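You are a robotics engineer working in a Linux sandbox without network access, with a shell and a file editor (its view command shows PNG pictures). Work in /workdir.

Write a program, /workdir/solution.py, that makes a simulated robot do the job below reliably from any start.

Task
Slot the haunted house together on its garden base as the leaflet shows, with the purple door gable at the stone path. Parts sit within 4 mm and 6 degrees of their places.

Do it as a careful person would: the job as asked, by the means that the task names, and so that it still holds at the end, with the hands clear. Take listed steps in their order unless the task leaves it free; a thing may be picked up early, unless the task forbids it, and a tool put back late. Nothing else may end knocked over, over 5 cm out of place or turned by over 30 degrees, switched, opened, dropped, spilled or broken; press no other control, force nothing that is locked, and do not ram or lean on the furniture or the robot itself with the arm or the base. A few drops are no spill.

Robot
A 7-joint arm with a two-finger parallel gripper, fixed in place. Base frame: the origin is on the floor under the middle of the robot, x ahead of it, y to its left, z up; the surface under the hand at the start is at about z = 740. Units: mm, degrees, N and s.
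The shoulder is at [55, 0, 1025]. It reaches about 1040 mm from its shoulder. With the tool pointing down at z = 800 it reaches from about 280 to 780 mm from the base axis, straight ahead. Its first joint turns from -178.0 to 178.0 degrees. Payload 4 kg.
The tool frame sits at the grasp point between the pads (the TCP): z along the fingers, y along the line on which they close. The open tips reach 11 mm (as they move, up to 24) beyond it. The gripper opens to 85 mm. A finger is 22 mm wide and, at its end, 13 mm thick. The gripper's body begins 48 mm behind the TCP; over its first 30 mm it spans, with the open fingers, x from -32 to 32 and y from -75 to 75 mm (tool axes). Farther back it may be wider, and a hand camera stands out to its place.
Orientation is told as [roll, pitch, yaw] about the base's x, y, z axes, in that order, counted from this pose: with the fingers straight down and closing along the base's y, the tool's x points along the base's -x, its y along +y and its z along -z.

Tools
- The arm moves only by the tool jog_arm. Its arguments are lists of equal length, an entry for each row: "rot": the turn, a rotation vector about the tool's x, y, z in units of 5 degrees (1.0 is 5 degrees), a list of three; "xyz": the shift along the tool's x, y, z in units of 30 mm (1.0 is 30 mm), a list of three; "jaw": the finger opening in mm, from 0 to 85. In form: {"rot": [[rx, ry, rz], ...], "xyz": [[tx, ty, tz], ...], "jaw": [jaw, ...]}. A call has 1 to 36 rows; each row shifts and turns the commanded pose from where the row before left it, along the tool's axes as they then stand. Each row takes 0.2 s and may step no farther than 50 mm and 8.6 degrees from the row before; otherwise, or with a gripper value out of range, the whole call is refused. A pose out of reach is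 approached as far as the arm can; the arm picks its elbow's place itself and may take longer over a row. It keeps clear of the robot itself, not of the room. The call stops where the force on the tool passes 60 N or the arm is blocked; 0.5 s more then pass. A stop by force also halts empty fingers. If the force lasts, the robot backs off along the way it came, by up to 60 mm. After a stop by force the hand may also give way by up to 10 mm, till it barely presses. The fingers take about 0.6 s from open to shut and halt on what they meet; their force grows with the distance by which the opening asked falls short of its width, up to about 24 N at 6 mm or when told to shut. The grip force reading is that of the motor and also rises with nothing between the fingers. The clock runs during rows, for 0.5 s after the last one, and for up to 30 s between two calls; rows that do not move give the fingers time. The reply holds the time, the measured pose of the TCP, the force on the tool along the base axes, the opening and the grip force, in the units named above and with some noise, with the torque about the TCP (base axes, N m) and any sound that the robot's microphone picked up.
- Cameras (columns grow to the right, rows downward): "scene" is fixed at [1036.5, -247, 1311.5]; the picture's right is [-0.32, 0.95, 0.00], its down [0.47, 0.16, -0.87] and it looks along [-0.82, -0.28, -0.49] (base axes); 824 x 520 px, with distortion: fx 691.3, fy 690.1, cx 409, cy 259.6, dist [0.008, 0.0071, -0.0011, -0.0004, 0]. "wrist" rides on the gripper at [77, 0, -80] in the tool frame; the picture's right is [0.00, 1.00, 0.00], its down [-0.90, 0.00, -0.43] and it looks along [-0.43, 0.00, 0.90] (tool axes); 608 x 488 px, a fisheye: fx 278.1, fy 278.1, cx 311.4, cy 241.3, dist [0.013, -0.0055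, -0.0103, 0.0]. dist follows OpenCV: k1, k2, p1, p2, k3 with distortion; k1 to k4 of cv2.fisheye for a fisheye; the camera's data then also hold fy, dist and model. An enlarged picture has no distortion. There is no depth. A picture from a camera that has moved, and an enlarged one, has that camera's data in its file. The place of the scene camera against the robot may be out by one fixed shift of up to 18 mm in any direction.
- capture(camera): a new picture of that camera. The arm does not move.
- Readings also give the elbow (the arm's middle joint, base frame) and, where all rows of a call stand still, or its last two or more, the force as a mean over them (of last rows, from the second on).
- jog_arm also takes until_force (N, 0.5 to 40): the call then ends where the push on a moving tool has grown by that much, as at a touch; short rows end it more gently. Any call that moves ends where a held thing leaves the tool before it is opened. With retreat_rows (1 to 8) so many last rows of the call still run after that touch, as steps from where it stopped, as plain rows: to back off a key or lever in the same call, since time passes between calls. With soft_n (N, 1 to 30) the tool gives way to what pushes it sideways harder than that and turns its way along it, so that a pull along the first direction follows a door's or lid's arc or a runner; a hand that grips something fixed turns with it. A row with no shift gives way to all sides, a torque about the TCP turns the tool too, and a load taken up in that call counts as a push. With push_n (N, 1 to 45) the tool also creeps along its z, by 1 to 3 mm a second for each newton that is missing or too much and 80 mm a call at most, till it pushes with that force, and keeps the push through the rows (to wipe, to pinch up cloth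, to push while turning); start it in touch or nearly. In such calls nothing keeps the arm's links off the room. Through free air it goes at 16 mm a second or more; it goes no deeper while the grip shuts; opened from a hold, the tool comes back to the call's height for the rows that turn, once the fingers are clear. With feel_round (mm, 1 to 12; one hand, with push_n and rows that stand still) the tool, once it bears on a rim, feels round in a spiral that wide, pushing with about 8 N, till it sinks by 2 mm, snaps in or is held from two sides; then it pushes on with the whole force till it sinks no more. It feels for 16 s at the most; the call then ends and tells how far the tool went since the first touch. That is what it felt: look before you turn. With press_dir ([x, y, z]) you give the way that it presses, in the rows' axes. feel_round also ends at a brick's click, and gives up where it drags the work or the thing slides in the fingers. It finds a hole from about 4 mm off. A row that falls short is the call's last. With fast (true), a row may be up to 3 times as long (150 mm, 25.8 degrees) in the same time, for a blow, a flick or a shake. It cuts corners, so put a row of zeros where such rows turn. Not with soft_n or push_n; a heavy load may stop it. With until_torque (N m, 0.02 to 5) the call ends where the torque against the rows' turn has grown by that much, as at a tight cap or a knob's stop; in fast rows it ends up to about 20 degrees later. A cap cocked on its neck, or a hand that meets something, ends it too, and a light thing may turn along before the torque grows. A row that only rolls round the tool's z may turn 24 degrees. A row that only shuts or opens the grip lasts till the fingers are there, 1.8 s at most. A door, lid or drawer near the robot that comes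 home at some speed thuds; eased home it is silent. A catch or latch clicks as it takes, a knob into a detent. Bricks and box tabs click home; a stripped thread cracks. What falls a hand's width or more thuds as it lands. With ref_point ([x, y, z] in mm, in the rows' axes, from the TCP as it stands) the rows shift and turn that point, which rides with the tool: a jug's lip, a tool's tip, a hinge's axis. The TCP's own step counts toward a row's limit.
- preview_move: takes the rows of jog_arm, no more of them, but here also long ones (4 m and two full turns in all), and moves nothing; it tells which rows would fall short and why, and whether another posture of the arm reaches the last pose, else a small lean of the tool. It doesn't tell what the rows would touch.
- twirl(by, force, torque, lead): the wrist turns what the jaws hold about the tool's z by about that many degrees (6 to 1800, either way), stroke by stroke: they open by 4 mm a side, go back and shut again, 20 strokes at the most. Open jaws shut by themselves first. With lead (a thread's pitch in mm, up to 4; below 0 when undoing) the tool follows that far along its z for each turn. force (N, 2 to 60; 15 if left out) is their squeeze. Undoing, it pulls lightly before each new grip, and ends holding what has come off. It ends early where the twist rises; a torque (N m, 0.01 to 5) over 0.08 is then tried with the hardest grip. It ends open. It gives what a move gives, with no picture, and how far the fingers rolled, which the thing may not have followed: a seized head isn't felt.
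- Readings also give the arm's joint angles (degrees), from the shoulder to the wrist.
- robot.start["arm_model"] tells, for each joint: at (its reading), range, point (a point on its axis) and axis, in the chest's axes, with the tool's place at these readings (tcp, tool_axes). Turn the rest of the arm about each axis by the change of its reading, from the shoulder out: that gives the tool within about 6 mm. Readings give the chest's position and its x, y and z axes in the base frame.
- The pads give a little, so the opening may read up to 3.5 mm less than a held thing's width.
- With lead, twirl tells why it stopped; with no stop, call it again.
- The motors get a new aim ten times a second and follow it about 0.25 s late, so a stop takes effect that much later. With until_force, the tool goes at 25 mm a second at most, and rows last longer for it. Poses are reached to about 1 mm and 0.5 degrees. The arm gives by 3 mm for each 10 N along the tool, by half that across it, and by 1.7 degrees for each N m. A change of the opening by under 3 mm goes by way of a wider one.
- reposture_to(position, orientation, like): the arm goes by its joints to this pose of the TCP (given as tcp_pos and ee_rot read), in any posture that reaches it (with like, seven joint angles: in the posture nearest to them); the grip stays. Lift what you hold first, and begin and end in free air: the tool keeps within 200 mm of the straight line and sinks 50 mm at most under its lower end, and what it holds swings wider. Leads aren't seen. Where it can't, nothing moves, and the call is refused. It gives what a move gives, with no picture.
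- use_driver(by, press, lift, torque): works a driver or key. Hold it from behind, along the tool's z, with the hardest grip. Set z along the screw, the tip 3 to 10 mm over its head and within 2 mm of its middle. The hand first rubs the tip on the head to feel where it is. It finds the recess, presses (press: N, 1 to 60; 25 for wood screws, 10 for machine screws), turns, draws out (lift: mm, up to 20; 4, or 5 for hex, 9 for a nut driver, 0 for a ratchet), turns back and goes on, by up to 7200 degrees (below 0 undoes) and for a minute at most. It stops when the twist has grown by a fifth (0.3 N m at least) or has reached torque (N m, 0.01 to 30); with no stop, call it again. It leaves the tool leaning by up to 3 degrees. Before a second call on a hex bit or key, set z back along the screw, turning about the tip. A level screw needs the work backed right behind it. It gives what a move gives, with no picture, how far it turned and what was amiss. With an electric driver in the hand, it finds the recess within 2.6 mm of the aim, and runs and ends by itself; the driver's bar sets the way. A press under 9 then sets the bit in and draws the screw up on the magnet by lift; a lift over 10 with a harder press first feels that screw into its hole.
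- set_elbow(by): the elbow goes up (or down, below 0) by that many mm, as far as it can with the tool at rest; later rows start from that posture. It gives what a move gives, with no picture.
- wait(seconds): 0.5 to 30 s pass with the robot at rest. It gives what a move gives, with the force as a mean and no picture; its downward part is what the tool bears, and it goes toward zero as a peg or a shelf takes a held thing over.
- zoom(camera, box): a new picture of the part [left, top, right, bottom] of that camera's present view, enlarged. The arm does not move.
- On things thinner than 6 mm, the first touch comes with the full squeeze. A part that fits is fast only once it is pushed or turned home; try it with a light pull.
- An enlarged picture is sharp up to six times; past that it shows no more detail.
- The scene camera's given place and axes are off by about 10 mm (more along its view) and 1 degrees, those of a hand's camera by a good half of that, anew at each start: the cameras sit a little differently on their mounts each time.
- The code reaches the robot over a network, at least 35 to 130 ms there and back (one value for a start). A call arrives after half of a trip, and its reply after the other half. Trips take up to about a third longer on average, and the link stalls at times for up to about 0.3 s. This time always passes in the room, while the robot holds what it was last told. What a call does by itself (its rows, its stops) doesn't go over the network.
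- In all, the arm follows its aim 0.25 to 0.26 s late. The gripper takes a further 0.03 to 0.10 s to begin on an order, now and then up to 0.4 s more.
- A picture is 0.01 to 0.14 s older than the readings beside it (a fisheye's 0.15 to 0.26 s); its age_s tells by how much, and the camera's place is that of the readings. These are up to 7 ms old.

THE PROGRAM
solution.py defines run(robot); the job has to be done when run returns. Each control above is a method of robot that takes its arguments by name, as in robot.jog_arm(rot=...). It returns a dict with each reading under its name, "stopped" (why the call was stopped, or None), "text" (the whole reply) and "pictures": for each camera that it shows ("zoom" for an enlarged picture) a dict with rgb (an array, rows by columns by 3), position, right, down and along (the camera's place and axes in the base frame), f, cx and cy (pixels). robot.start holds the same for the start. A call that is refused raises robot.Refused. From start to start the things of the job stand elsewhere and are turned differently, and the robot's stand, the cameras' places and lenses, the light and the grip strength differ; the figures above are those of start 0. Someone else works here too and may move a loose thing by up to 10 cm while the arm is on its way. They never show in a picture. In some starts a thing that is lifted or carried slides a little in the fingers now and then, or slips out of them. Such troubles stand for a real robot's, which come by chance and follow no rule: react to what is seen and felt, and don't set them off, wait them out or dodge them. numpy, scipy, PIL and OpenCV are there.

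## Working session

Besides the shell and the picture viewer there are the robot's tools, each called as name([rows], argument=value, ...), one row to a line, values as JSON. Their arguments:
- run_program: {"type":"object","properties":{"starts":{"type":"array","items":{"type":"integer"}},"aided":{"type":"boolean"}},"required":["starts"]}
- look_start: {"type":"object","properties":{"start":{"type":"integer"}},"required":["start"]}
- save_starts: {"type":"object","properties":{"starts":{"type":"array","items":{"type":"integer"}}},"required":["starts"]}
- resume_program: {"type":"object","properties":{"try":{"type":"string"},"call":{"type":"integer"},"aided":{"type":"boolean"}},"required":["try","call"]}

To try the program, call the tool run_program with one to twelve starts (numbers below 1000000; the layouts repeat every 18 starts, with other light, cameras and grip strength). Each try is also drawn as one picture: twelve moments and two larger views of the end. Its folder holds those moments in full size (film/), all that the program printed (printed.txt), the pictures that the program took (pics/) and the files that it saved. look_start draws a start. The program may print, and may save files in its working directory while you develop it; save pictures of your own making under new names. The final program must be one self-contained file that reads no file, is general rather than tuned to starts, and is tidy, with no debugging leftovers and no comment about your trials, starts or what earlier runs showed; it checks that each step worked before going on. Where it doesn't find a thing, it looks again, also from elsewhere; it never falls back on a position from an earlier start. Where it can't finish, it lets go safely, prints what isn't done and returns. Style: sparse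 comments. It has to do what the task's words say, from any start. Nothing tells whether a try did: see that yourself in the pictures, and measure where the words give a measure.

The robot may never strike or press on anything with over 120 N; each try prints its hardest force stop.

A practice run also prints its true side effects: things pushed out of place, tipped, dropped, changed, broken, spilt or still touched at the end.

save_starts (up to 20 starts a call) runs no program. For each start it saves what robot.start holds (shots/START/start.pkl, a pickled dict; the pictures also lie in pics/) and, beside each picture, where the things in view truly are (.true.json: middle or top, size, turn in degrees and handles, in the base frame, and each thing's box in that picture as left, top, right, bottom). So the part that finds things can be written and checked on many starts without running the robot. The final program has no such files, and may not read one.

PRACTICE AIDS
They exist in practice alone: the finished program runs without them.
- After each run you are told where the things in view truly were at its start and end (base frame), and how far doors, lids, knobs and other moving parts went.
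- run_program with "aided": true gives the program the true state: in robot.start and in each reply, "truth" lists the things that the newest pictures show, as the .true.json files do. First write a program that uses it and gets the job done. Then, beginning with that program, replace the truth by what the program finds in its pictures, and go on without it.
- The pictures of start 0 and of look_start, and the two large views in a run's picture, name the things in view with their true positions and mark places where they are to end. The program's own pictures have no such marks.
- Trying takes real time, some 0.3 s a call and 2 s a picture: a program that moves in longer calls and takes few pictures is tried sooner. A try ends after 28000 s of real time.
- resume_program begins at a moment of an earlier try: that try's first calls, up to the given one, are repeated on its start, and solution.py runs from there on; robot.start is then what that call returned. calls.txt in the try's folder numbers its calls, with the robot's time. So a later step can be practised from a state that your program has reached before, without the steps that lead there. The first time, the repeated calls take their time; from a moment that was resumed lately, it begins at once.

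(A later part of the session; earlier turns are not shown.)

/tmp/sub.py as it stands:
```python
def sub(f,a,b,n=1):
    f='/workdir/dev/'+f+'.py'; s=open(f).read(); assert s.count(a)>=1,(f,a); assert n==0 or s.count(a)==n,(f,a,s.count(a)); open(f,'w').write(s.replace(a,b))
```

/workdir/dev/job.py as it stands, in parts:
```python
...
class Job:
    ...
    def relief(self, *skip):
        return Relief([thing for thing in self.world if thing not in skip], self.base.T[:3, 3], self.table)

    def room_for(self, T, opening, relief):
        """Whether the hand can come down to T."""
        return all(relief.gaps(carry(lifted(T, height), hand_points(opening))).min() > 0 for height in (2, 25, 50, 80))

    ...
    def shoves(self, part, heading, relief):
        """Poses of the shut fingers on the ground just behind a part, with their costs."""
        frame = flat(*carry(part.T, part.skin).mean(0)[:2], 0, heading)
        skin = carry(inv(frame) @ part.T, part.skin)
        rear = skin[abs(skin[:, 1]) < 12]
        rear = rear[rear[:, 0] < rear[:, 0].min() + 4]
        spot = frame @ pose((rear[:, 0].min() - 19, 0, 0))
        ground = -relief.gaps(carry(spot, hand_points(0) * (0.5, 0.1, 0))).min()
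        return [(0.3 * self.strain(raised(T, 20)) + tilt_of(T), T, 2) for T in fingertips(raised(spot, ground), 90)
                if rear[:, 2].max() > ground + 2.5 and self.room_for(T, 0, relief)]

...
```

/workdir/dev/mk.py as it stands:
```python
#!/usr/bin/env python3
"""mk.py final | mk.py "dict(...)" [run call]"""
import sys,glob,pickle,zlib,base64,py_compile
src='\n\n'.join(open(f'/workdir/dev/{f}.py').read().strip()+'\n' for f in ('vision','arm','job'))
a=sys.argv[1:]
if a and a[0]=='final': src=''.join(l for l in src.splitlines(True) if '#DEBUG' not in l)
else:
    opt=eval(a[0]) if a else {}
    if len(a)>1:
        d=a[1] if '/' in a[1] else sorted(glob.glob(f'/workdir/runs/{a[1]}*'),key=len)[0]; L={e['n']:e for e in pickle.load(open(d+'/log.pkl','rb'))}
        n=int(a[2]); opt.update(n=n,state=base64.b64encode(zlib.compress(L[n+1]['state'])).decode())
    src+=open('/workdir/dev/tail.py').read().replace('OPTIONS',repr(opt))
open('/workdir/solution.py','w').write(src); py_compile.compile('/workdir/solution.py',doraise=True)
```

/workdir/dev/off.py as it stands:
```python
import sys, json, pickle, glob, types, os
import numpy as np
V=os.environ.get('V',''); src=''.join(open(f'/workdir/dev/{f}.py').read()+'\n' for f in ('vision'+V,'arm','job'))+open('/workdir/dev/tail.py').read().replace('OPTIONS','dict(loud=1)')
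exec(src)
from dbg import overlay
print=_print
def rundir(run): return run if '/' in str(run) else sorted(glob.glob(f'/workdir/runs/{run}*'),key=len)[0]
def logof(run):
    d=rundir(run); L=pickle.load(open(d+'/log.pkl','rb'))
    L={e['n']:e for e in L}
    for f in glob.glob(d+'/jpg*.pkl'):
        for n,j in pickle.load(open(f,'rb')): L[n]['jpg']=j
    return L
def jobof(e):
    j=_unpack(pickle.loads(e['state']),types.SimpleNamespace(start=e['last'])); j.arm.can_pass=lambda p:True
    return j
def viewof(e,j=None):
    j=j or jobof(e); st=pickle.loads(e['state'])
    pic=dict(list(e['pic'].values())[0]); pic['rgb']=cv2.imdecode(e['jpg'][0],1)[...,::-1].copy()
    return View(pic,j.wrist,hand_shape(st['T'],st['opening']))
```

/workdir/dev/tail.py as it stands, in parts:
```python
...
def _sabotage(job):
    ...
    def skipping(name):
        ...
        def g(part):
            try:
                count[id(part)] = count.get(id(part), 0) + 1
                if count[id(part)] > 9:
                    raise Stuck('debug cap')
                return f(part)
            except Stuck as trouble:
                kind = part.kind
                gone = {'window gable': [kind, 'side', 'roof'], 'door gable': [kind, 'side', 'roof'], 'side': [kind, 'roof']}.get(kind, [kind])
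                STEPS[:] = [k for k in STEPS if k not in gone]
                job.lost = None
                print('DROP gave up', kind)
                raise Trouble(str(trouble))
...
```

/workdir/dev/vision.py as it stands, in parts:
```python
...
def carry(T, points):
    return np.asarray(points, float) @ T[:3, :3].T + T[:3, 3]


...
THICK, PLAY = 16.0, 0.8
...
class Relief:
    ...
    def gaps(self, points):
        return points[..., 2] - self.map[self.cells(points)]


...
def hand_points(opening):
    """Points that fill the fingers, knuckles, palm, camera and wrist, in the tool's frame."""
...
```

```bash
cd /workdir; export OMP_NUM_THREADS=1; python3 - <<'E'
exec(open('/tmp/sub.py').read())
sub('job','''        ground = -relief.gaps(carry(spot, hand_points(0) * (0.5, 0.1, 0))).min()
''','''        ground = -relief.gaps(carry(spot, list(product((-12, 0, 12), (-12, 0, 12), [0])))).min()
''')
E
python3 dev/t32.py roof 030_start234 030_start243 > /tmp/a.txt & (python3 dev/t32.py side 030_start232;python3 dev/t32.py tree 030_start230 030_start231; python3 dev/t32.py ghost 030_start230 030_start237) ; wait; cat /tmp/a.txt
```

```text
030_start232 119 [  53. -507.  754.] [ 0.    0.94 -0.35] 0 0.1 drags 139 10.5 [(35, 2, [0.0, 40.0], 0, 16), (36, 2, [10.0, 39.0], 0, 16), (38, 2, [20.0, 35.0], 0, 16)]
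030_start232 143 [  53. -503.  753.] [ 0.    0.95 -0.31] 0 0.1 drags 144 10.9 [(32, 2, [0.0, 40.0], 0, 16), (32, 2, [10.0, 39.0], 0, 16), (34, 2, [-10.0, 39.0], 0, 16)]
030_start232 167 [  53. -501.  753.] [ 0.    0.95 -0.31] 0 0.1 drags 145 11.9 [(32, 2, [0.0, 40.0], 0, 16), (32, 2, [10.0, 39.0], 0, 16), (34, 2, [-10.0, 39.0], 0, 16)]
030_start232 191 [  54. -500.  752.] [ 0.    0.95 -0.3 ] 0 0.2 drags 144 10.7 [(32, 2, [0.0, 40.0], 0, 16), (33, 2, [10.0, 39.0], 0, 16), (35, 2, [-10.0, 39.0], 0, 16)]
030_start230 431 [ 189. -474.  755.] [-0.47  0.86  0.2 ] 0 0.0 drags 46 2.7 [(-188, 2, [-0.0, -20.0], 0, 0), (-186, 2, [10.0, 17.0], 0, 16), (-70, 6, [0.0, 70.0], 0, 18)]
030_start230 455 [ 192. -436.  752.] [-0.57  0.82  0.08] 0 0.0 drags 92 4.3 [(39, 2, [-10.0, 39.0], 0, 0), (39, 2, [15.0, 26.0], 0, 16), (40, 2, [20.0, 35.0], 0, 16)]
030_start230 479 [ 188. -429.  752.] [-0.72  0.68  0.09] 0 0.1 drags 100 4.4 [(28, 2, [10.0, 39.0], 0, 16), (30, 2, [-10.0, 39.0], 0, 0), (32, 2, [8.0, 29.0], 0, 16)]
030_start230 502 [ 188. -429.  751.] [-0.75  0.66  0.08] 0 0.0 drags 100 4.4 [(32, 2, [10.0, 39.0], 0, 16), (32, 2, [-10.0, 39.0], 0, 0), (35, 2, [8.0, 29.0], 0, 16)]
030_start231 700 [ 145. -578.  778.] [ 0.98 -0.    0.18] 0 0.0 drags 83 4.2 [(-314, 2, [-15.0, 26.0], 0, 62), (-306, 2, [0.0, 30.0], 12, 18), (-305, 2, [-8.0, 29.0], 12, 18)]
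030_start231 723 [ 146. -555.  754.] [ 0.98  0.09 -0.19] 0 0.1 drags 55 2.6 [(-221, 2, [10.0, 17.0], 0, 16), (-220, 2, [5.0, 19.0], 0, 16), (-219, 2, [17.0, 10.0], 0, 16)]
030_start230 325 [ 592. -420.  777.] [ 0.98 -0.13  0.18] 0 0.1 drags 153 5.0 [(-252, 2, [-78.0, -45.0], 0, 16), (-234, 2, [39.0, 10.0], 0, 16), (-229, 2, [26.0, 15.0], 0, 16)]
030_start237 231 [ 473. -468.  764.] [ 0.83 -0.02 -0.56] 0 0.0 drags 85 3.6 [(70, 2, [-3.0, -10.0], 0, 0), (73, 2, [-39.0, 10.0], 0, 16), (73, 2, [-5.0, -9.0], 0, 16)]
030_start234 382 [ 203. -487.  787.] [-0.71 -0.51 -0.49] 0 0.0 drags 167 4.8 [(-282, 2, [-18.0, 68.0], 12, 18), (-277, 2, [0.0, 70.0], 12, 18), (-271, 2, [35.0, 61.0], 0, 16)]
030_start234 405 [ 200. -473.  787.] [-0.69 -0.55 -0.47] 0 0.0 drags 150 4.2 [(-298, 2, [-13.0, 48.0], 12, 18), (-284, 2, [25.0, 43.0], 0, 16), (-267, 2, [35.0, 35.0], 0, 16)]
030_start234 429 [ 199. -458.  787.] [-0.39 -0.8  -0.45] 0 0.0 drags 144 4.5 [(-227, 2, [28.0, 28.0], 0, 16), (-225, 2, [20.0, 35.0], 0, 16), (-221, 2, [10.0, 39.0], 0, 16)]
030_start234 452 [ 194. -447.  785.] [-0.2  -0.9  -0.39] 0 0.0 drags 99 3.9 [(-257, 2, [20.0, 35.0], 0, 16), (-246, 2, [35.0, 20.0], 12, 18), (-246, 2, [8.0, 29.0], 0, 16)]
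030_start243 212 [ 526. -163.  772.] [ 0.84  0.24 -0.48] 0 0.1 drags 48 2.6 [(-302, 2, [14.0, -14.0], 0, 0), (-301, 2, [5.0, -19.0], 12, 2), (-300, 2, [17.0, -10.0], 0, 0)]
030_start243 235 [ 530. -187.  772.] [ 0.85  0.25 -0.46] 180 2.3 cost 181 way 1 tilt 37 40 stretch 702 354 twist 36 29 slope 40
030_start243 258 [ 532. -207.  772.] [ 0.85  0.24 -0.46] 180 2.3 cost 182 way 1 tilt 33 44 stretch 693 340 twist 37 29 slope 40
030_start243 281 [ 527. -236.  772.] [ 0.85  0.24 -0.46] 0 0.0 drags 85 3.1 [(-260, 2, [-35.0, -20.0], 0, 0), (-249, 2, [-29.0, -8.0], 0, 0), (-239, 2, [-30.0, 0.0], 0, 16)]
```

```bash
cd /workdir; python3 - <<'E'
exec(open('/tmp/sub.py').read())
sub('job','''                if rear[:, 2].max() > ground + 2.5 and self.room_for(T, 0, relief)]''','''                if ground < min(rear[:, 2].max() - 2.5, self.table + THICK + 2) and self.room_for(T, 0, relief)]''')
sub('tail',"if count[id(part)] > 9:","if count[id(part)] > 13:")
E
python3 dev/mk.py "dict(drops=['side','roof','ghost','tree'])"
```

```text
(no output)
```

run_program(starts=[241,231,232,234,236,238,243,230], aided=true)

```text
start 241: the program ran to its end; ended at 1403 s after 619 calls; force stops 0; side effects: house roof on the floor; picture: runs/031_start241/film.png
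truly, at the start (base frame, mm): garden base middle [315.0, -518.0, 748.0], turned -5.0 degrees; door gable middle [541.0, -521.0, 811.0], turned 178.0 degrees; window gable middle [124.0, -526.0, 811.0], turned -174.0 degrees; bare tree middle [116.0, -451.0, 796.0], turned -174.0 degrees; ghost middle [546.0, -371.0, 778.0], turned 178.0 degrees; house side middle [543.0, -446.0, 779.0], turned 178.0 degrees; house side middle [107.0, -377.0, 779.0], turned -174.0 degrees; house roof middle [343.0, -332.0, 789.0], turned -154.0 degrees; slotted block middle [116.0, -451.0, 748.0], turned -174.0 degrees; short leg middle [-204.0, -581.0, 775.0], turned 0.0 degrees; short leg middle [-204.0, -627.0, 775.0], turned 0.0 degrees; long leg middle [-196.0, -673.0, 777.0], turned 0.0 degrees; leg block middle [-200.0, -650.0, 751.0], turned 180.0 degrees; long leg middle [-196.0, -719.0, 777.0], turned 0.0 degrees
truly, at the end (base frame, mm): garden base middle [319.0, -515.0, 748.0], turned -4.0 degrees; door gable middle [289.0, -534.0, 811.0], turned -4.0 degrees; window gable middle [295.0, -458.0, 811.0], turned -4.0 degrees; bare tree middle [389.0, -490.0, 796.0], turned -4.0 degrees; ghost middle [376.0, -567.0, 778.0], turned -3.0 degrees; house side middle [250.0, -493.0, 791.0], turned 86.0 degrees; house side middle [334.0, -499.0, 791.0], turned 86.0 degrees; house roof middle [405.0, -270.0, 52.0], turned -88.0 degrees; slotted block middle [116.0, -449.0, 748.0], turned -174.0 degrees; slotted block middle [550.0, -445.0, 748.0], turned 177.0 degrees; leaflet middle [334.0, -748.0, 873.0], turned 175.0 degrees
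[26 54s] Setback: the arm was stopped in row 14: the held thing left the tool; the commanded pose is now the measured one
[47 115s] Setback: the grip missed the window gable
[129 290s] DROP side 1 0.78 [ 255. -494.  890.]
[131 292s] Setback: the side slipped
[222 488s] Setback: the side slid in the fingers
[286 582s] DROP roof 1 0.56 [ 286. -494.  893.]
[288 584s] Setback: the roof slipped
[338 751s] DROP gave up roof
[338 751s] Setback: the roof was not found again
[351 791s] DROP ghost 1 0.4 [ 462. -467.  903.]
[353 793s] Setback: the ghost slipped
[492 1110s] Setback: the ghost would not go in
[570 1296s] DROP tree 1 0.17 [ 176. -458.  903.]
[572 1298s] Setback: the tree slipped
[619 1403s] The house is together.
real 2186 cpu 587

start 231: the program ran to its end; ended at 1279 s after 566 calls; force stops 0; side effects: none; picture: runs/031_start231/film.png
truly, at the start (base frame, mm): garden base middle [262.0, -656.0, 748.0], turned -168.0 degrees; door gable middle [522.0, -638.0, 811.0], turned -161.0 degrees; window gable middle [50.0, -631.0, 811.0], turned 178.0 degrees; bare tree middle [53.0, -557.0, 796.0], turned 178.0 degrees; ghost middle [473.0, -496.0, 778.0], turned -161.0 degrees; house side middle [498.0, -567.0, 779.0], turned -161.0 degrees; house side middle [56.0, -482.0, 779.0], turned 178.0 degrees; house roof middle [242.0, -446.0, 789.0], turned -19.0 degrees; slotted block middle [53.0, -557.0, 748.0], turned 178.0 degrees; short leg middle [-254.0, -681.0, 775.0], turned 0.0 degrees; short leg middle [-254.0, -727.0, 775.0], turned 0.0 degrees; long leg middle [-246.0, -773.0, 777.0], turned 0.0 degrees; leg block middle [-250.0, -750.0, 751.0], turned 180.0 degrees
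truly, at the end (base frame, mm): garden base middle [258.0, -624.0, 748.0], turned -169.0 degrees; door gable middle [282.0, -599.0, 811.0], turned -169.0 degrees; window gable middle [296.0, -674.0, 811.0], turned -169.0 degrees; bare tree middle [197.0, -667.0, 796.0], turned -169.0 degrees; ghost middle [189.0, -589.0, 778.0], turned 12.0 degrees; house side middle [248.0, -645.0, 791.0], turned 101.0 degrees; house side middle [330.0, -629.0, 791.0], turned 101.0 degrees; house roof middle [289.0, -637.0, 860.0], turned 11.0 degrees; slotted block middle [53.0, -556.0, 748.0], turned 178.0 degrees; slotted block middle [481.0, -536.0, 748.0], turned -165.0 degrees
[40 83s] Setback: the arm was stopped in row 2: the held thing left the tool; the commanded pose is now the measured one
[132 304s] Setback: the arm was stopped in row 1: the held thing left the tool; the commanded pose is now the measured one
[226 499s] DROP side 0 0.33 [ 479. -530.  872.]
[228 501s] Setback: the side slipped
[315 663s] DROP roof 1 0.59 [ 282. -632.  892.]
[317 666s] Setback: the roof slipped
[406 887s] DROP ghost 0 0.18 [ 458. -464.  856.]
[408 890s] Setback: the ghost slipped
[466 1007s] Setback: the tree slid in the fingers
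[481 1038s] DROP tree 0 0.76 [  57. -554.  935.]
[483 1040s] Setback: the tree slipped
[566 1278s] The house is together.
real 1900 cpu 420

start 232: the program ran to its end; ended at 800 s after 387 calls; force stops 0; side effects: none; picture: runs/031_start232/film.png
truly, at the start (base frame, mm): garden base middle [266.0, -669.0, 748.0], turned -170.0 degrees; door gable middle [459.0, -625.0, 811.0], turned 159.0 degrees; window gable middle [52.0, -687.0, 811.0], turned 180.0 degrees; bare tree middle [52.0, -612.0, 796.0], turned 180.0 degrees; ghost middle [512.0, -484.0, 778.0], turned 159.0 degrees; house side middle [485.0, -555.0, 779.0], turned 159.0 degrees; house side middle [52.0, -537.0, 779.0], turned 180.0 degrees; house roof middle [296.0, -475.0, 789.0], turned -164.0 degrees; slotted block middle [485.0, -555.0, 748.0], turned 159.0 degrees; tea light middle [685.0, -450.0, 759.0], turned 0.0 degrees; slotted block middle [52.0, -612.0, 748.0], turned 180.0 degrees
truly, at the end (base frame, mm): garden base middle [260.0, -635.0, 748.0], turned -167.0 degrees; door gable middle [284.0, -610.0, 811.0], turned -167.0 degrees; window gable middle [300.0, -684.0, 811.0], turned -168.0 degrees; bare tree middle [201.0, -679.0, 796.0], turned -167.0 degrees; ghost middle [192.0, -602.0, 778.0], turned -168.0 degrees; house side middle [333.0, -638.0, 791.0], turned 103.0 degrees; house side middle [251.0, -656.0, 791.0], turned -78.0 degrees; house roof middle [292.0, -647.0, 860.0], turned -167.0 degrees; slotted block middle [52.0, -613.0, 748.0], turned -180.0 degrees; slotted block middle [485.0, -555.0, 748.0], turned 159.0 degrees
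[95 174s] DROP side 1 0.81 [ 250. -654.  892.]
[97 177s] Setback: the side slipped
[181 327s] DROP roof 1 0.51 [ 285. -628.  892.]
[183 329s] Setback: the roof slipped
[290 593s] DROP ghost 2 0.15 [ 193. -598.  836.]
[292 595s] Setback: the ghost slipped
[324 668s] DROP tree 1 0.61 [ 194. -654.  934.]
[326 671s] Setback: the tree slipped
[387 800s] The house is together.
real 1361 cpu 245

start 234: the program ran to its end; ended at 1150 s after 510 calls; force stops 0; side effects: none; picture: runs/031_start234/film.png
truly, at the start (base frame, mm): garden base middle [325.0, -487.0, 748.0], turned 175.0 degrees; door gable middle [584.0, -518.0, 811.0], turned -150.0 degrees; window gable middle [102.0, -631.0, 811.0], turned 170.0 degrees; bare tree middle [115.0, -558.0, 796.0], turned 170.0 degrees; ghost middle [509.0, -389.0, 778.0], turned -150.0 degrees; house side middle [547.0, -454.0, 779.0], turned -150.0 degrees; house side middle [128.0, -484.0, 779.0], turned 170.0 degrees; house roof middle [334.0, -332.0, 789.0], turned 178.0 degrees; short leg middle [-204.0, -581.0, 775.0], turned 0.0 degrees; short leg middle [-204.0, -627.0, 775.0], turned 0.0 degrees; long leg middle [-196.0, -673.0, 777.0], turned 0.0 degrees; leg block middle [-200.0, -650.0, 751.0], turned 180.0 degrees; slotted block middle [115.0, -558.0, 748.0], turned 170.0 degrees; long leg middle [-196.0, -719.0, 777.0], turned 0.0 degrees
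truly, at the end (base frame, mm): garden base middle [325.0, -488.0, 748.0], turned 176.0 degrees; door gable middle [354.0, -470.0, 811.0], turned 176.0 degrees; window gable middle [348.0, -546.0, 811.0], turned 176.0 degrees; bare tree middle [255.0, -512.0, 796.0], turned -4.0 degrees; ghost middle [268.0, -435.0, 778.0], turned 176.0 degrees; house side middle [393.0, -511.0, 791.0], turned 85.0 degrees; house side middle [309.0, -505.0, 791.0], turned 85.0 degrees; house roof middle [351.0, -508.0, 860.0], turned 175.0 degrees; slotted block middle [115.0, -557.0, 748.0], turned 170.0 degrees; slotted block middle [547.0, -457.0, 748.0], turned -151.0 degrees
[77 136s] DROP side 1 0.66 [ 287. -504.  891.]
[79 138s] Setback: the side slipped
[135 246s] Setback: the arm was stopped in row 7: the held thing left the tool; the commanded pose is now the measured one
[166 306s] Setback: the side slid in the fingers
[184 332s] Setback: the arm was stopped in row 17: the held thing left the tool; the commanded pose is now the measured one
[273 558s] DROP roof 0 0.71 [ 333. -327.  890.]
[275 560s] Setback: the roof slipped
[330 665s] DROP ghost 1 0.81 [ 269. -438.  935.]
[332 667s] Setback: the ghost slipped
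[426 912s] DROP tree 1 0.33 [ 234. -517.  935.]
[428 914s] Setback: the tree slipped
[510 1150s] The house is together.
real 1816 cpu 433

start 236: the program ran to its end; ended at 1178 s after 504 calls; force stops 0; side effects: none; picture: runs/031_start236/film.png
truly, at the start (base frame, mm): garden base middle [276.0, -571.0, 748.0], turned 5.0 degrees; door gable middle [480.0, -515.0, 811.0], turned 166.0 degrees; window gable middle [64.0, -661.0, 811.0], turned -176.0 degrees; bare tree middle [59.0, -587.0, 796.0], turned -176.0 degrees; ghost middle [515.0, -369.0, 778.0], turned 166.0 degrees; house side middle [498.0, -442.0, 779.0], turned 166.0 degrees; house side middle [53.0, -512.0, 779.0], turned -176.0 degrees; house roof middle [220.0, -356.0, 789.0], turned 117.0 degrees; slotted block middle [59.0, -587.0, 748.0], turned -176.0 degrees; short leg middle [-254.0, -581.0, 775.0], turned 0.0 degrees; short leg middle [-254.0, -627.0, 775.0], turned 0.0 degrees; long leg middle [-246.0, -673.0, 777.0], turned 0.0 degrees
truly, at the end (base frame, mm): garden base middle [278.0, -572.0, 748.0], turned 5.0 degrees; door gable middle [252.0, -595.0, 811.0], turned 5.0 degrees; window gable middle [245.0, -519.0, 811.0], turned 5.0 degrees; bare tree middle [343.0, -536.0, 796.0], turned -175.0 degrees; ghost middle [342.0, -614.0, 778.0], turned -174.0 degrees; house side middle [207.0, -562.0, 791.0], turned 95.0 degrees; house side middle [290.0, -554.0, 791.0], turned -84.0 degrees; house roof middle [248.0, -557.0, 860.0], turned -174.0 degrees; slotted block middle [59.0, -588.0, 748.0], turned -176.0 degrees; slotted block middle [499.0, -440.0, 748.0], turned 166.0 degrees; leaflet middle [250.0, -833.0, 873.0], turned -179.0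 degrees
[83 156s] DROP side 1 0.38 [ 327. -509.  890.]
[85 158s] Setback: the side slipped
[113 224s] Setback: the arm was stopped in row 9: the held thing left the tool; the commanded pose is now the measured one
[205 396s] DROP roof 1 0.63 [ 251. -539.  891.]
[207 398s] Setback: the roof slipped
[268 612s] Setback: the arm was stopped in row 9: the held thing left the tool; the commanded pose is now the measured one
[360 808s] DROP ghost 1 0.25 [ 454. -448.  935.]
[362 810s] Setback: the ghost slipped
[422 953s] DROP tree 1 0.76 [ 306. -542.  932.]
[424 955s] Setback: the tree slipped
[504 1178s] The house is together.
real 1953 cpu 506

start 238: the program ran to its end; ended at 660 s after 351 calls; force stops 0; side effects: none; picture: runs/031_start238/film.png
truly, at the start (base frame, mm): garden base middle [219.0, -609.0, 748.0], turned -172.0 degrees; door gable middle [441.0, -598.0, 811.0], turned -172.0 degrees; window gable middle [14.0, -714.0, 811.0], turned 177.0 degrees; bare tree middle [18.0, -639.0, 796.0], turned 177.0 degrees; ghost middle [421.0, -449.0, 778.0], turned -172.0 degrees; house side middle [431.0, -523.0, 779.0], turned -172.0 degrees; house side middle [22.0, -565.0, 779.0], turned 177.0 degrees; house roof middle [237.0, -435.0, 789.0], turned 18.0 degrees; slotted block middle [18.0, -639.0, 748.0], turned 177.0 degrees; slotted block middle [431.0, -523.0, 748.0], turned -172.0 degrees
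truly, at the end (base frame, mm): garden base middle [218.0, -608.0, 748.0], turned -172.0 degrees; door gable middle [243.0, -584.0, 811.0], turned -171.0 degrees; window gable middle [254.0, -660.0, 811.0], turned -171.0 degrees; bare tree middle [156.0, -648.0, 796.0], turned 8.0 degrees; ghost middle [152.0, -569.0, 778.0], turned 8.0 degrees; house side middle [207.0, -628.0, 791.0], turned 99.0 degrees; house side middle [290.0, -616.0, 791.0], turned -81.0 degrees; house roof middle [249.0, -623.0, 860.0], turned 9.0 degrees; slotted block middle [19.0, -643.0, 748.0], turned 177.0 degrees; slotted block middle [431.0, -523.0, 748.0], turned -172.0 degrees
[96 161s] DROP side 1 0.54 [ 267. -601.  893.]
[98 164s] Setback: the side slipped
[206 352s] DROP roof 2 0.24 [ 253. -621.  833.]
[236 400s] DROP ghost 0 0.38 [ 422. -449.  915.]
[238 402s] Setback: the ghost slipped
[299 521s] DROP tree 1 0.18 [ 106. -642.  937.]
[301 523s] Setback: the tree slipped
[351 660s] The house is together.
real 1165 cpu 169

start 243: the program ran to its end; ended at 1393 s after 603 calls; force stops 0; side effects: none; picture: runs/031_start243/film.png
truly, at the start (base frame, mm): garden base middle [574.0, -363.0, 748.0], turned -133.0 degrees; door gable middle [718.0, -223.0, 811.0], turned -154.0 degrees; window gable middle [466.0, -530.0, 811.0], turned -136.0 degrees; bare tree middle [414.0, -476.0, 796.0], turned -136.0 degrees; ghost middle [651.0, -89.0, 778.0], turned -154.0 degrees; house side middle [685.0, -156.0, 779.0], turned -154.0 degrees; house side middle [361.0, -422.0, 779.0], turned -136.0 degrees; house roof middle [441.0, -245.0, 789.0], turned -67.0 degrees; slotted block middle [685.0, -156.0, 748.0], turned -154.0 degrees; slotted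 block middle [414.0, -476.0, 748.0], turned -136.0 degrees
truly, at the end (base frame, mm): garden base middle [593.0, -369.0, 748.0], turned -137.0 degrees; door gable middle [600.0, -335.0, 811.0], turned -136.0 degrees; window gable middle [652.0, -391.0, 811.0], turned -136.0 degrees; bare tree middle [564.0, -437.0, 796.0], turned 43.0 degrees; ghost middle [516.0, -375.0, 778.0], turned 43.0 degrees; house side middle [595.0, -392.0, 791.0], turned -47.0 degrees; house side middle [656.0, -334.0, 791.0], turned -47.0 degrees; house roof middle [626.0, -363.0, 860.0], turned 43.0 degrees; slotted block middle [414.0, -476.0, 748.0], turned -136.0 degrees; slotted block middle [686.0, -157.0, 748.0], turned -151.0 degrees
[47 83s] Setback: the door gable slid in the fingers
[90 149s] DROP side 1 0.49 [ 614. -309.  892.]
[92 151s] Setback: the side slipped
[264 583s] DROP roof 1 0.3 [ 515. -290.  892.]
[266 586s] Setback: the roof slipped
[319 685s] Setback: the arm was stopped in row 12: the held thing left the tool; the commanded pose is now the measured one
[350 743s] Setback: the ghost slid in the fingers
[402 861s] Setting the ghost down: the ghost would not go in
[438 950s] Setback: the arm was stopped in row 10: the held thing left the tool; the commanded pose is now the measured one
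[468 1025s] DROP tree 2 0.49 [ 559. -427.  781.]
[470 1027s] Setback: the tree slipped
[603 1393s] The house is together.
real 2059 cpu 464

start 230: the program ran to its end; ended at 726 s after 335 calls; force stops 0; side effects: none; picture: runs/031_start230/film.png
truly, at the start (base frame, mm): garden base middle [321.0, -604.0, 748.0], turned 97.0 degrees; door gable middle [536.0, -565.0, 811.0], turned 172.0 degrees; window gable middle [119.0, -618.0, 811.0], turned 179.0 degrees; bare tree middle [120.0, -543.0, 796.0], turned 179.0 degrees; ghost middle [557.0, -416.0, 778.0], turned 172.0 degrees; house side middle [546.0, -491.0, 779.0], turned 172.0 degrees; house side middle [122.0, -468.0, 779.0], turned 179.0 degrees; house roof middle [364.0, -399.0, 789.0], turned -74.0 degrees; slotted block middle [120.0, -543.0, 748.0], turned 179.0 degrees; slotted block middle [546.0, -491.0, 748.0], turned 172.0 degrees; ball of twine middle [605.0, -650.0, 776.0], turned -179.0 degrees
truly, at the end (base frame, mm): garden base middle [313.0, -579.0, 748.0], turned 98.0 degrees; door gable middle [337.0, -604.0, 811.0], turned 98.0 degrees; window gable middle [261.0, -615.0, 811.0], turned 98.0 degrees; bare tree middle [274.0, -516.0, 796.0], turned 98.0 degrees; ghost middle [352.0, -514.0, 778.0], turned 98.0 degrees; house side middle [293.0, -568.0, 791.0], turned -172.0 degrees; house side middle [305.0, -651.0, 791.0], turned -172.0 degrees; house roof middle [300.0, -609.0, 860.0], turned -82.0 degrees; slotted block middle [120.0, -542.0, 748.0], turned 179.0 degrees; slotted block middle [546.0, -490.0, 748.0], turned 172.0 degrees
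[79 144s] DROP side 2 0.54 [ 301. -590.  848.]
[81 146s] Setback: the side slipped
[149 284s] DROP roof 1 0.85 [ 303. -608.  892.]
[151 286s] Setback: the roof slipped
[180 355s] DROP ghost 1 0.69 [ 362. -508.  935.]
[182 357s] Setback: the ghost slipped
[255 514s] DROP tree 1 0.44 [ 218. -527.  935.]
[257 516s] Setback: the tree slipped
[335 726s] The house is together.
real 1274 cpu 239
```

```bash
cd /workdir; for s in 241 231 234 236 243; do echo "== $s"; grep -B7 "Setback: the arm was stopped\|Setback: the grip missed" runs/031_start$s/dbg.txt | grep -v "truth\|preview\|relocate" | cut -c1-175; done
```

```text
== 241
[22 46s]   grip 4.1 23.1 [-0.9, 0.7, 0.3]
[23 46s]   hold 0.93 2 [0.35 0.93] [ 0.19 -0.01  0.02  0.15  0.06  0.  ]
[25 48s]   hold 0.90 17 [0.35 0.53 0.9  0.9  0.9  0.9  0.89 0.29 0.32 0.27 0.26 0.11 0.08 0.03 0.02 0.03] [-0.16 -0.09  0.5  -0.08 -0.04  0.02]
[26 54s]     !! stopped in row 14: the held thing left the tool; the commanded pose is now the measured one
[26 54s]     !! 26 heard: thud
[26 54s] Setback: the arm was stopped in row 14: the held thing left the tool; the commanded pose is now the measured one
[36 68s] hunt window gable 0.87+0.32 0.34+0.22 0.31+0.22 0.23+0.22 0.29+0.21 0.29+0.20 0.26+0.18 0.29+0.17 0.18+0.32 0.12+0.32 0.20+0.32
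[44 91s] inspect window gable 0.86 [ 121.5 -504.6  815.3] [[-0.11, 0.94, -0.33], [-0.03, 0.33, 0.94]]
[45 91s] plan window gable cost 18 stage 2>0 on base way 0 4 at [ 0. 94.] tilt 19 0 stretch 412 532 twist 89 58
[47 115s]   at grip True [-1.23  2.97 -2.74  0.19 -0.11  0.24] [0.3, 0.1, 1.0]
[47 115s] Setback: the grip missed the window gable
== 231
[34 73s]   grip 4.2 20.8 [-0.2, -0.3, 0.1]
[35 73s]   hold 0.87 2 [0.35 0.87] [-0.08  0.09 -0.    0.01  0.08 -0.08]
[37 75s]   hold 0.85 17 [ 0.35  0.84  0.83  0.85  0.85  0.84  0.84  0.84  0.81  0.34  0.22  0.15  0.05  0.    0.01 -0.04] [-0.02  0.03 -0.6  -0.07  0.04  0.02]
[40 83s]     !! stopped in row 2: the held thing left the tool; the commanded pose is now the measured one
[40 83s] Setback: the arm was stopped in row 2: the held thing left the tool; the commanded pose is now the measured one
--
[127 294s]   hold 0.87 2 [0.35 0.87] [-0.5  -0.01 -0.02  0.13  0.07 -0.04]
[129 296s]   hold 0.87 16 [ 0.35  0.85  0.85  0.84  0.85  0.87  0.85  0.84  0.81  0.65  0.24  0.21  0.16  0.13  0.1  -0.05] [-0.17  0.02 -1.7  -0.07  0.15  0.1 ]
[130 302s]     !! 130 heard: thud
[132 304s]     !! stopped in row 1: the held thing left the tool; the commanded pose is now the measured one
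[132 304s] Setback: the arm was stopped in row 1: the held thing left the tool; the commanded pose is now the measured one
== 234
[130 240s]   at grip False [ 0.07  0.89  0.57 -0.1   0.   -0.17] [-0.3, -0.4, -0.1]
[131 241s]   grip 4.0 18.9 [-0.5, -0.4, 0.0]
[132 241s]   hold 0.86 2 [0.35 0.86] [-0.35 -0.13 -0.01 -0.25 -0.01  0.09]
[134 243s]   hold 0.87 11 [0.35 0.87 0.85 0.86 0.62 0.87 0.87 0.37 0.3  0.27 0.24] [ 0.07  0.29  1.84  0.04 -0.23 -0.19]
[135 246s]     !! stopped in row 7: the held thing left the tool; the commanded pose is now the measured one
[135 246s] Setback: the arm was stopped in row 7: the held thing left the tool; the commanded pose is now the measured one
--
[180 325s]   grip 4.0 18.9 [0.1, -0.4, 0.3]
[181 325s]   hold 0.88 2 [0.35 0.88] [ 0.   -0.36 -0.01 -0.01 -0.08  0.15]
[183 327s]   hold 0.87 11 [0.35 0.86 0.87 0.87 0.87 0.52 0.43 0.39 0.34 0.3  0.24] [ 0.31  0.33  0.15 -0.02 -0.08 -0.2 ]
[184 332s]     !! stopped in row 17: the held thing left the tool; the commanded pose is now the measured one
[184 332s]     !! 184 heard: thud
[184 332s] Setback: the arm was stopped in row 17: the held thing left the tool; the commanded pose is now the measured one
== 236
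[108 217s]   at grip False [-0.59 -0.58  0.65 -0.05  0.11  0.24] [-0.2, -0.1, -0.4]
[109 218s]   grip 4.0 25.8 [-0.2, 0.0, 0.1]
[110 218s]   hold 0.92 2 [0.35 0.92] [ 1.   -0.21  0.    0.03  0.18  0.16]
[112 220s]   hold 0.92 11 [0.35 0.92 0.92 0.92 0.92 0.92 0.92 0.36 0.28 0.23 0.17] [-0.13  0.2   0.19  0.08 -0.04 -0.21]
[113 224s]     !! stopped in row 9: the held thing left the tool; the commanded pose is now the measured one
[113 224s] Setback: the arm was stopped in row 9: the held thing left the tool; the commanded pose is now the measured one
--
[263 606s]   at grip False [-0.34  0.76 -0.13 -0.12  0.16 -0.24] [0.0, 0.5, -0.4]
[264 608s]   grip 19.7 24.0 [1.6, 1.4, 3.0]
[265 608s]   hold 0.58 3 [0.35 0.58 0.46] [-0.78 -0.21  0.17 -0.19  2.41  0.43]
[267 610s]   hold 0.71 3 [0.35 0.71 0.64] [ 0.91 -0.03 -0.93  0.22  0.28  0.15]
[268 612s]     !! stopped in row 9: the held thing left the tool; the commanded pose is now the measured one
[268 612s] Setback: the arm was stopped in row 9: the held thing left the tool; the commanded pose is now the measured one
== 243
[315 678s]   grip 4.0 33.3 [0.0, 0.2, -0.5]
[316 678s]   hold 0.62 3 [0.35 0.62 0.61] [ 0.67  0.08  0.04  0.17  0.24 -0.07]
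[318 680s]   hold 0.79 25 [0.35 0.47 0.48 0.78 0.79 0.3  0.37 0.25 0.3  0.17 0.22 0.22 0.1  0.41 0.48 0.74] [-0.15 -0.14 -0.73 -0.03  0.04  0.05]
[319 685s]     !! stopped in row 12: the held thing left the tool; the commanded pose is now the measured one
[319 685s]     !! 319 heard: thud
[319 685s] Setback: the arm was stopped in row 12: the held thing left the tool; the commanded pose is now the measured one
--
[432 934s]   hold 0.69 3 [0.35 0.69 0.61] [ 0.33 -0.32  0.02 -0.    0.12  0.08]
[434 936s]   hold 0.79 25 [0.35 0.45 0.43 0.79 0.44 0.37 0.25 0.16 0.24 0.13 0.29 0.19 0.18 0.44 0.44 0.74] [ 0.    0.55 -0.08  0.07 -0.17 -0.14]
[438 950s]     !! stopped in row 10: the held thing left the tool; the commanded pose is now the measured one
[438 950s]     !! 438 heard: thud
[438 950s] Setback: the arm was stopped in row 10: the held thing left the tool; the commanded pose is now the measured one
```

```bash
cd /workdir; sed -n '/DROP ghost/,/DROP tree/p' runs/031_start241/dbg.txt | grep -v "preview" | cut -c1-165 | head -120
```

```text
[351 791s] DROP ghost 1 0.4 [ 462. -467.  903.]
[353 793s] Setback: the ghost slipped
[363 806s] hunt ghost 0.87+0.89 0.14+0.89 0.14+0.89 0.20+0.89
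[371 828s] inspect ghost 0.87 [ 432.  -430.9  741.9] [[-0.0, -0.0, 1.0], [-0.87, 0.5, -0.0]]
[371 828s]      truth: est-true [ 0.1 -0.5  0.1] tilt est/true 90.2 90 
[371 828s] drag ghost 27 -238 press 2 [-10.  17.   0.] [ 26. -45.  -2.   0.   0. -60.]
[374 846s]   touch [ 0.2 -0.1 -0.3]
[375 851s]   dragged [-12.6  22.1  -0.1] [-0.2, -1.2, 2.5]
[386 868s] hunt ghost 0.87+0.91 0.87+0.91 0.09+0.91 0.09+0.91 0.11+0.91 0.10+0.91
[394 891s] inspect ghost 0.90 [ 421.5 -417.6  741. ] [[0.0, 0.0, 1.0], [-0.94, 0.35, 0.0]]
[394 891s]      truth: est-true [-0.3 -1.5 -0.4] tilt est/true 90.0 90 
[395 891s] plan ghost cost 153 stage 2>2 on rack way 1 66.9 at [ 0. 22.] tilt 0 0 stretch 554 597 twist -61 -48
[400 936s]   at grip False [-0.31  0.35 -1.08  0.03  0.1   0.27] [0.6, -0.5, 0.1]
[401 938s]   grip 67.2 26.4 [-1.3, 1.1, 7.0]
[402 938s]   hold 0.85 2 [0.35 0.85] [ 0.12 -0.24 -0.74 -0.09  0.06  0.54]
[402 938s]      truth: est-true [-0.2 -0.7 -0.2] tilt est/true 89.9 90 
[404 940s]   hold 0.82 2 [0.35 0.82] [ 0.2   0.18  0.44  0.14 -0.13  0.02]
[404 940s]      truth: est-true [-0.2 -0.8  0.6] tilt est/true 90.1 90 
[407 945s]   laid 12.41701102511729 [ 0.46 -0.48 -0.  ] 67.2
[418 961s] hunt ghost 0.89+0.91 0.89+0.91 0.08+0.91 0.08+0.91 0.12+0.91 0.13+0.91
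[426 984s] inspect ghost 0.75 [ 493.9 -404.3  758.3] [[-0.0, 0.02, 1.0], [-1.0, 0.03, -0.0]]
[426 984s]      truth: est-true [-0.5 -0.1  0.2] tilt est/true 90.3 90 
[427 984s] plan ghost cost 63 stage 2>0 on base way 2 4 at [ 0. 71.] tilt 50 0 stretch 425 658 twist 135 57
[432 1033s]   at grip False [-0.08  1.44  1.72  0.1  -0.22  0.13] [0.0, 0.2, 0.3]
[434 1035s]   pinch 7.7 26.5 [-0.2, -0.1, 2.3]
[434 1035s]      truth: est-true [-0.4 -4.1  7.3] tilt est/true 90.3 84 <<<<<
[436 1039s]   grip 4.5 23.2 [0.2, 0.2, 0.5]
[437 1039s]   hold 0.35 21 [ 0.35  0.1   0.13  0.12  0.1   0.09  0.12  0.13  0.12  0.09  0.18 -0.01 -0.02  0.06  0.07  0.05] [-0.  0.  0. -0.  0.  0.]
[437 1039s]      truth: est-true [ 0.8 -4.6  1.5] tilt est/true 49.9 59 <<<<<
[439 1042s]   hold 0.35 21 [ 0.35  0.14  0.13  0.11  0.17  0.13  0.1   0.12  0.23  0.19  0.25  0.07  0.16 -0.02  0.08  0.02] [-0.  0.  0. -0.  0.  0.]
[439 1042s]      truth: est-true [ 1.3 -4.3  1.2] tilt est/true 49.9 58 <<<<<
[441 1050s]   relocate base 0.75 [-0.64 -0.11  0.    0.    0.    0.08]
[443 1056s]   relocate base 0.82 [ 0.1   0.53  0.    0.    0.   -0.12]
[444 1056s]   hold 0.36 21 [ 0.35  0.13  0.11  0.36  0.25  0.15  0.08  0.17  0.27  0.32  0.31 -0.01  0.16  0.    0.03 -0.01] [-0.1   0.41 -2.95  0.35  0.34 -0.11]
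[444 1056s]      truth: est-true [ 1.  -2.6 -1.2] tilt est/true 0.7 7 <<<<<
[448 1062s]   entry [-0.1   0.1  14.08] [ 0.25  0.13 -0.24]
[449 1064s]   down True [-0.18 -0.31 10.88] [0.8, 0.3, 0.6]
[450 1064s]   relocate base 0.84 [ 0.   -0.48  0.    0.    0.    0.03]
[451 1064s]   hold 0.35 21 [0.35 0.21 0.21 0.16 0.33 0.32 0.2  0.17 0.34 0.32 0.31 0.   0.19 0.02 0.1  0.02] [ 0. -0.  0. -0. -0. -0.]
[451 1064s]      truth: est-true [ 0.6 -1.2 -1. ] tilt est/true 0.3 4 <<<<<
[451 1064s]   seated True [-0.21  0.14 10.88]
[453 1068s]   relocate base 0.87 [-0.09  0.09  0.    0.    0.    0.02]
[454 1068s]   hold 0.45 21 [ 0.35  0.16  0.17  0.34  0.38  0.36  0.19  0.21  0.45  0.3   0.28 -0.01  0.12 -0.04  0.04 -0.05] [-4.25 -0.16  0.22 -0.03 -6.7  -0.02]
[454 1068s]      truth: est-true [ 2.3 -0.9 -0.7] tilt est/true 6.6 3 <<<<<
[456 1072s]   entry [ 0.3  -0.36 13.49] [ 0.12 -0.08 -0.28]
[457 1073s]   down True [ 0.46 -1.25 12.09] [-0.3, 0.7, 1.3]
[458 1073s]   relocate base 0.81 [ 0.04  0.01  0.    0.    0.   -0.02]
[459 1073s]   hold 0.43 21 [0.35 0.15 0.28 0.43 0.43 0.4  0.04 0.17 0.32 0.31 0.3  0.05 0.21 0.   0.09 0.03] [ 4.22 -0.05 -1.92  0.19  6.46  0.04]
[459 1073s]      truth: est-true [ 0.7 -0.6 -2. ] tilt est/true 6.4 7 
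[459 1073s]   seated True [ 5.75 -1.48 11.07]
[461 1076s]   relocate base 0.86 [ 0.12 -0.12  0.    0.    0.    0.03]
[462 1076s]   hold 0.46 21 [0.35 0.29 0.3  0.46 0.46 0.45 0.15 0.16 0.42 0.4  0.39 0.01 0.23 0.   0.23 0.04] [ 0.09 -0.02  0.52 -0.06  0.13  0.07]
[462 1076s]      truth: est-true [ 0.7 -0.6 -1.9] tilt est/true 6.6 7 
[463 1079s]   entry [-0.46 -0.82 13.48] [ 0.04  0.12 -0.31]
[464 1081s]   down True [-0.5  -1.87 10.68] [-0.5, 0.3, 0.7]
[465 1081s]   relocate base 0.88 [-0.33 -0.09  0.    0.    0.    0.02]
[466 1081s]   hold 0.68 11 [0.35 0.19 0.27 0.68 0.63 0.61 0.22 0.24 0.63 0.61 0.61] [-0.44 -0.69  0.3   0.59 -0.19  0.26]
[466 1081s]      truth: est-true [ 0.6 -0.3 -1.9] tilt est/true 0.7 1 
[466 1081s]   seated True [-0.04 -2.01 11.  ]
[468 1084s]   relocate base 0.86 [ 0.25  0.12  0.    0.    0.   -0.04]
[469 1084s]   hold 0.74 11 [0.35 0.2  0.24 0.74 0.7  0.61 0.23 0.23 0.62 0.51 0.59] [0.03 0.12 0.76 0.01 0.28 0.01]
[469 1084s]      truth: est-true [ 0.7 -0.2 -1. ] tilt est/true 0.8 1 
[472 1088s]   entry [-0.2   0.61 14.36] [ 0.24  0.01 -0.03]
[473 1092s]   down True [0.48 0.81 0.26] [-0.7, -0.3, 0.2]
[474 1092s]   relocate base 0.92 [0.47 0.11 0.   0.   0.   0.14]
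[475 1092s]   hold 0.56 11 [0.35 0.22 0.29 0.48 0.48 0.22 0.29 0.19 0.37 0.56 0.42] [-4.28  0.35 -0.   -0.53 -7.18 -0.29]
[475 1092s]      truth: est-true [ 2.9 -1.  -0.5] tilt est/true 7.2 1 <<<<<
[475 1092s]   seated True [-6.4   1.05  1.02]
[477 1095s]   relocate base 0.90 [0.19 0.17 0.   0.   0.   0.22]
[478 1095s]   hold 0.52 11 [0.35 0.22 0.3  0.51 0.52 0.25 0.22 0.19 0.43 0.48 0.5 ] [ 4.48  0.32 -0.75 -0.08  7.17 -0.13]
[478 1095s]      truth: est-true [ 0.3 -0.8 -0.6] tilt est/true 0.4 1 
[479 1097s]   entry [ 0.36 -1.45 13.84] [-0.09  0.2  -0.27]
[480 1099s]   down True [ 0.25 -1.41 11.54] [-0.1, 0.6, 0.0]
[481 1099s]   relocate base 0.89 [ 0.45 -0.06  0.    0.    0.   -0.01]
[482 1099s]   hold 0.70 11 [0.35 0.24 0.31 0.7  0.67 0.63 0.26 0.36 0.46 0.69 0.62] [-0.26 -0.6  -0.82  0.67 -0.15  0.34]
[482 1099s]      truth: est-true [ 0.1 -0.2 -2.2] tilt est/true 0.7 1 
[482 1099s]   seated True [-0.15 -1.72 10.73]
[484 1101s]   relocate base 0.91 [-0.46  0.17  0.    0.    0.   -0.02]
[485 1101s]   hold 0.67 11 [0.35 0.25 0.26 0.67 0.66 0.2  0.25 0.21 0.58 0.57 0.57] [ 0.05 -0.1   1.58 -0.1   0.17  0.02]
[485 1101s]      truth: est-true [ 0.2 -0.2  0.3] tilt est/true 0.6 1 
[488 1105s]   entry [ 0.52  1.95 14.02] [ 0.07 -0.08  0.12]
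[489 1107s]   down True [-0.05  1.41 12.22] [0.3, -0.3, -0.4]
[490 1107s]   relocate base 0.91 [0.2  0.09 0.   0.   0.   0.02]
[491 1107s]   hold 0.78 11 [0.35 0.26 0.35 0.75 0.76 0.78 0.25 0.3  0.7  0.71 0.74] [ 0.17  0.15 -1.41 -0.89 -0.1  -0.11]
[491 1107s]      truth: est-true [ 0.5 -0.7 -1.1] tilt est/true 0.8 1 
[491 1107s]   seated True [-0.58  2.48 10.82]
[492 1110s] Setback: the ghost would not go in
[506 1148s] hunt ghost 0.89+0.91 0.31+0.91 0.07+0.91 0.07+0.91 0.12+0.91 0.11+0.91
[514 1169s] inspect ghost 0.91 [ 510.5 -399.9  757.7] [[0.0, -0.0, 1.0], [-1.0, 0.03, 0.0]]
[514 1169s]      truth: est-true [ 0.1 -0.7  0.5] tilt est/true 89.9 90 
[515 1169s] plan ghost cost 60 stage 2>0 on base way 2 4 at [ 0. 71.] tilt 50 0 stretch 432 658 twist 133 57
[522 1219s]   at grip False [ 1.03  0.55  2.76  0.2   0.2  -0.16] [0.2, 0.5, -0.4]
[524 1221s]   pinch 8.9 27.1 [-2.1, 0.3, 2.3]
[524 1221s]      truth: est-true [-0.7 -2.7  7.6] tilt est/true 89.9 87 <<<<<
[526 1225s]   grip 4.3 23.6 [1.0, -0.2, 0.6]
[527 1225s]   hold 0.35 21 [0.35 0.09 0.17 0.23 0.22 0.11 0.11 0.15 0.23 0.18 0.11 0.04 0.09 0.01 0.08 0.05] [0. 0. 0. 0. 0. 0.]
[527 1225s]      truth: est-true [-0.3 -2.9  1.5] tilt est/true 49.8 56 <<<<<
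[529 1228s]   hold 0.35 21 [ 0.35  0.13  0.11  0.18  0.17  0.1   0.09  0.13  0.18  0.19  0.14  0.06  0.08 -0.    0.05  0.09] [ 0. -0.  0.  0. -0. -0.]
[529 1228s]      truth: est-true [ 0.2 -3.7  1.9] tilt est/true 49.7 56 <<<<<
[531 1236s]   relocate base 0.86 [-0.68  0.    0.    0.    0.    0.06]
[533 1242s]   relocate base 0.91 [ 0.12  0.15  0.    0.    0.   -0.07]
[534 1242s]   hold 0.54 11 [0.35 0.17 0.31 0.5  0.47 0.54 0.2  0.2  0.4  0.37 0.39] [ 0.25 -0.17 -4.56  0.1  -0.37  0.05]
[534 1242s]      truth: est-true [ 0.2 -1.2 -3.1] tilt est/true 0.4 2 <<<<<
[538 1247s]   entry [ 0.44 -0.44 13.34] [0.1  0.23 0.13]
[539 1250s]   down True [0.7  0.45 6.35] [0.2, -0.1, 0.5]
[540 1250s]   relocate base 0.91 [ 0.24 -0.08  0.    0.    0.    0.1 ]
[541 1250s]   hold 0.71 11 [0.35 0.27 0.31 0.54 0.67 0.66 0.25 0.28 0.67 0.69 0.71] [-1.07 -0.02  1.57  0.32 -0.87  0.08]
[541 1250s]      truth: est-true [ 0.1  0.  -0.9] tilt est/true 0.9 1 
[541 1250s]   seated True [ 0.15 -0.04  7.95]
[543 1252s]   relocate base 0.92 [-0.16 -0.29  0.    0.    0.   -0.04]
[544 1252s]   hold 0.75 11 [0.35 0.23 0.36 0.75 0.75 0.21 0.32 0.37 0.67 0.74 0.72] [ 0.94 -0.01 -0.03 -0.03  1.22 -0.04]
[544 1252s]      truth: est-true [-0.3 -0.2 -0.9] tilt est/true 0.5 1 
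[548 1258s]   entry [-0.24 -0.03 14.11] [-0.11  0.19  0.11]
[549 1261s]   down True [-1.25 -1.11  0.42] [0.6, -0.4, 0.7]
[550 1261s]   relocate base 0.91 [-1.3  -0.12  0.    0.    0.   -0.41]
[551 1261s]   hold 0.77 11 [0.35 0.3  0.38 0.6  0.77 0.77 0.28 0.35 0.71 0.65 0.71] [ 0.03  0.16 -1.37 -0.4  -0.09 -0.06]
[551 1261s]      truth: est-true [ 0.3  0.2 -1.8] tilt est/true 0.3 1 
[551 1261s]   seated True [ 0.24 -0.11 -0.95]
[555 1267s]   relocate base 0.90 [-0.13 -0.27  0.    0.    0.    0.01]
[556 1267s]   check 0.91 [-0.13 -0.08  0.41 -0.01 -0.08  0.47]
```

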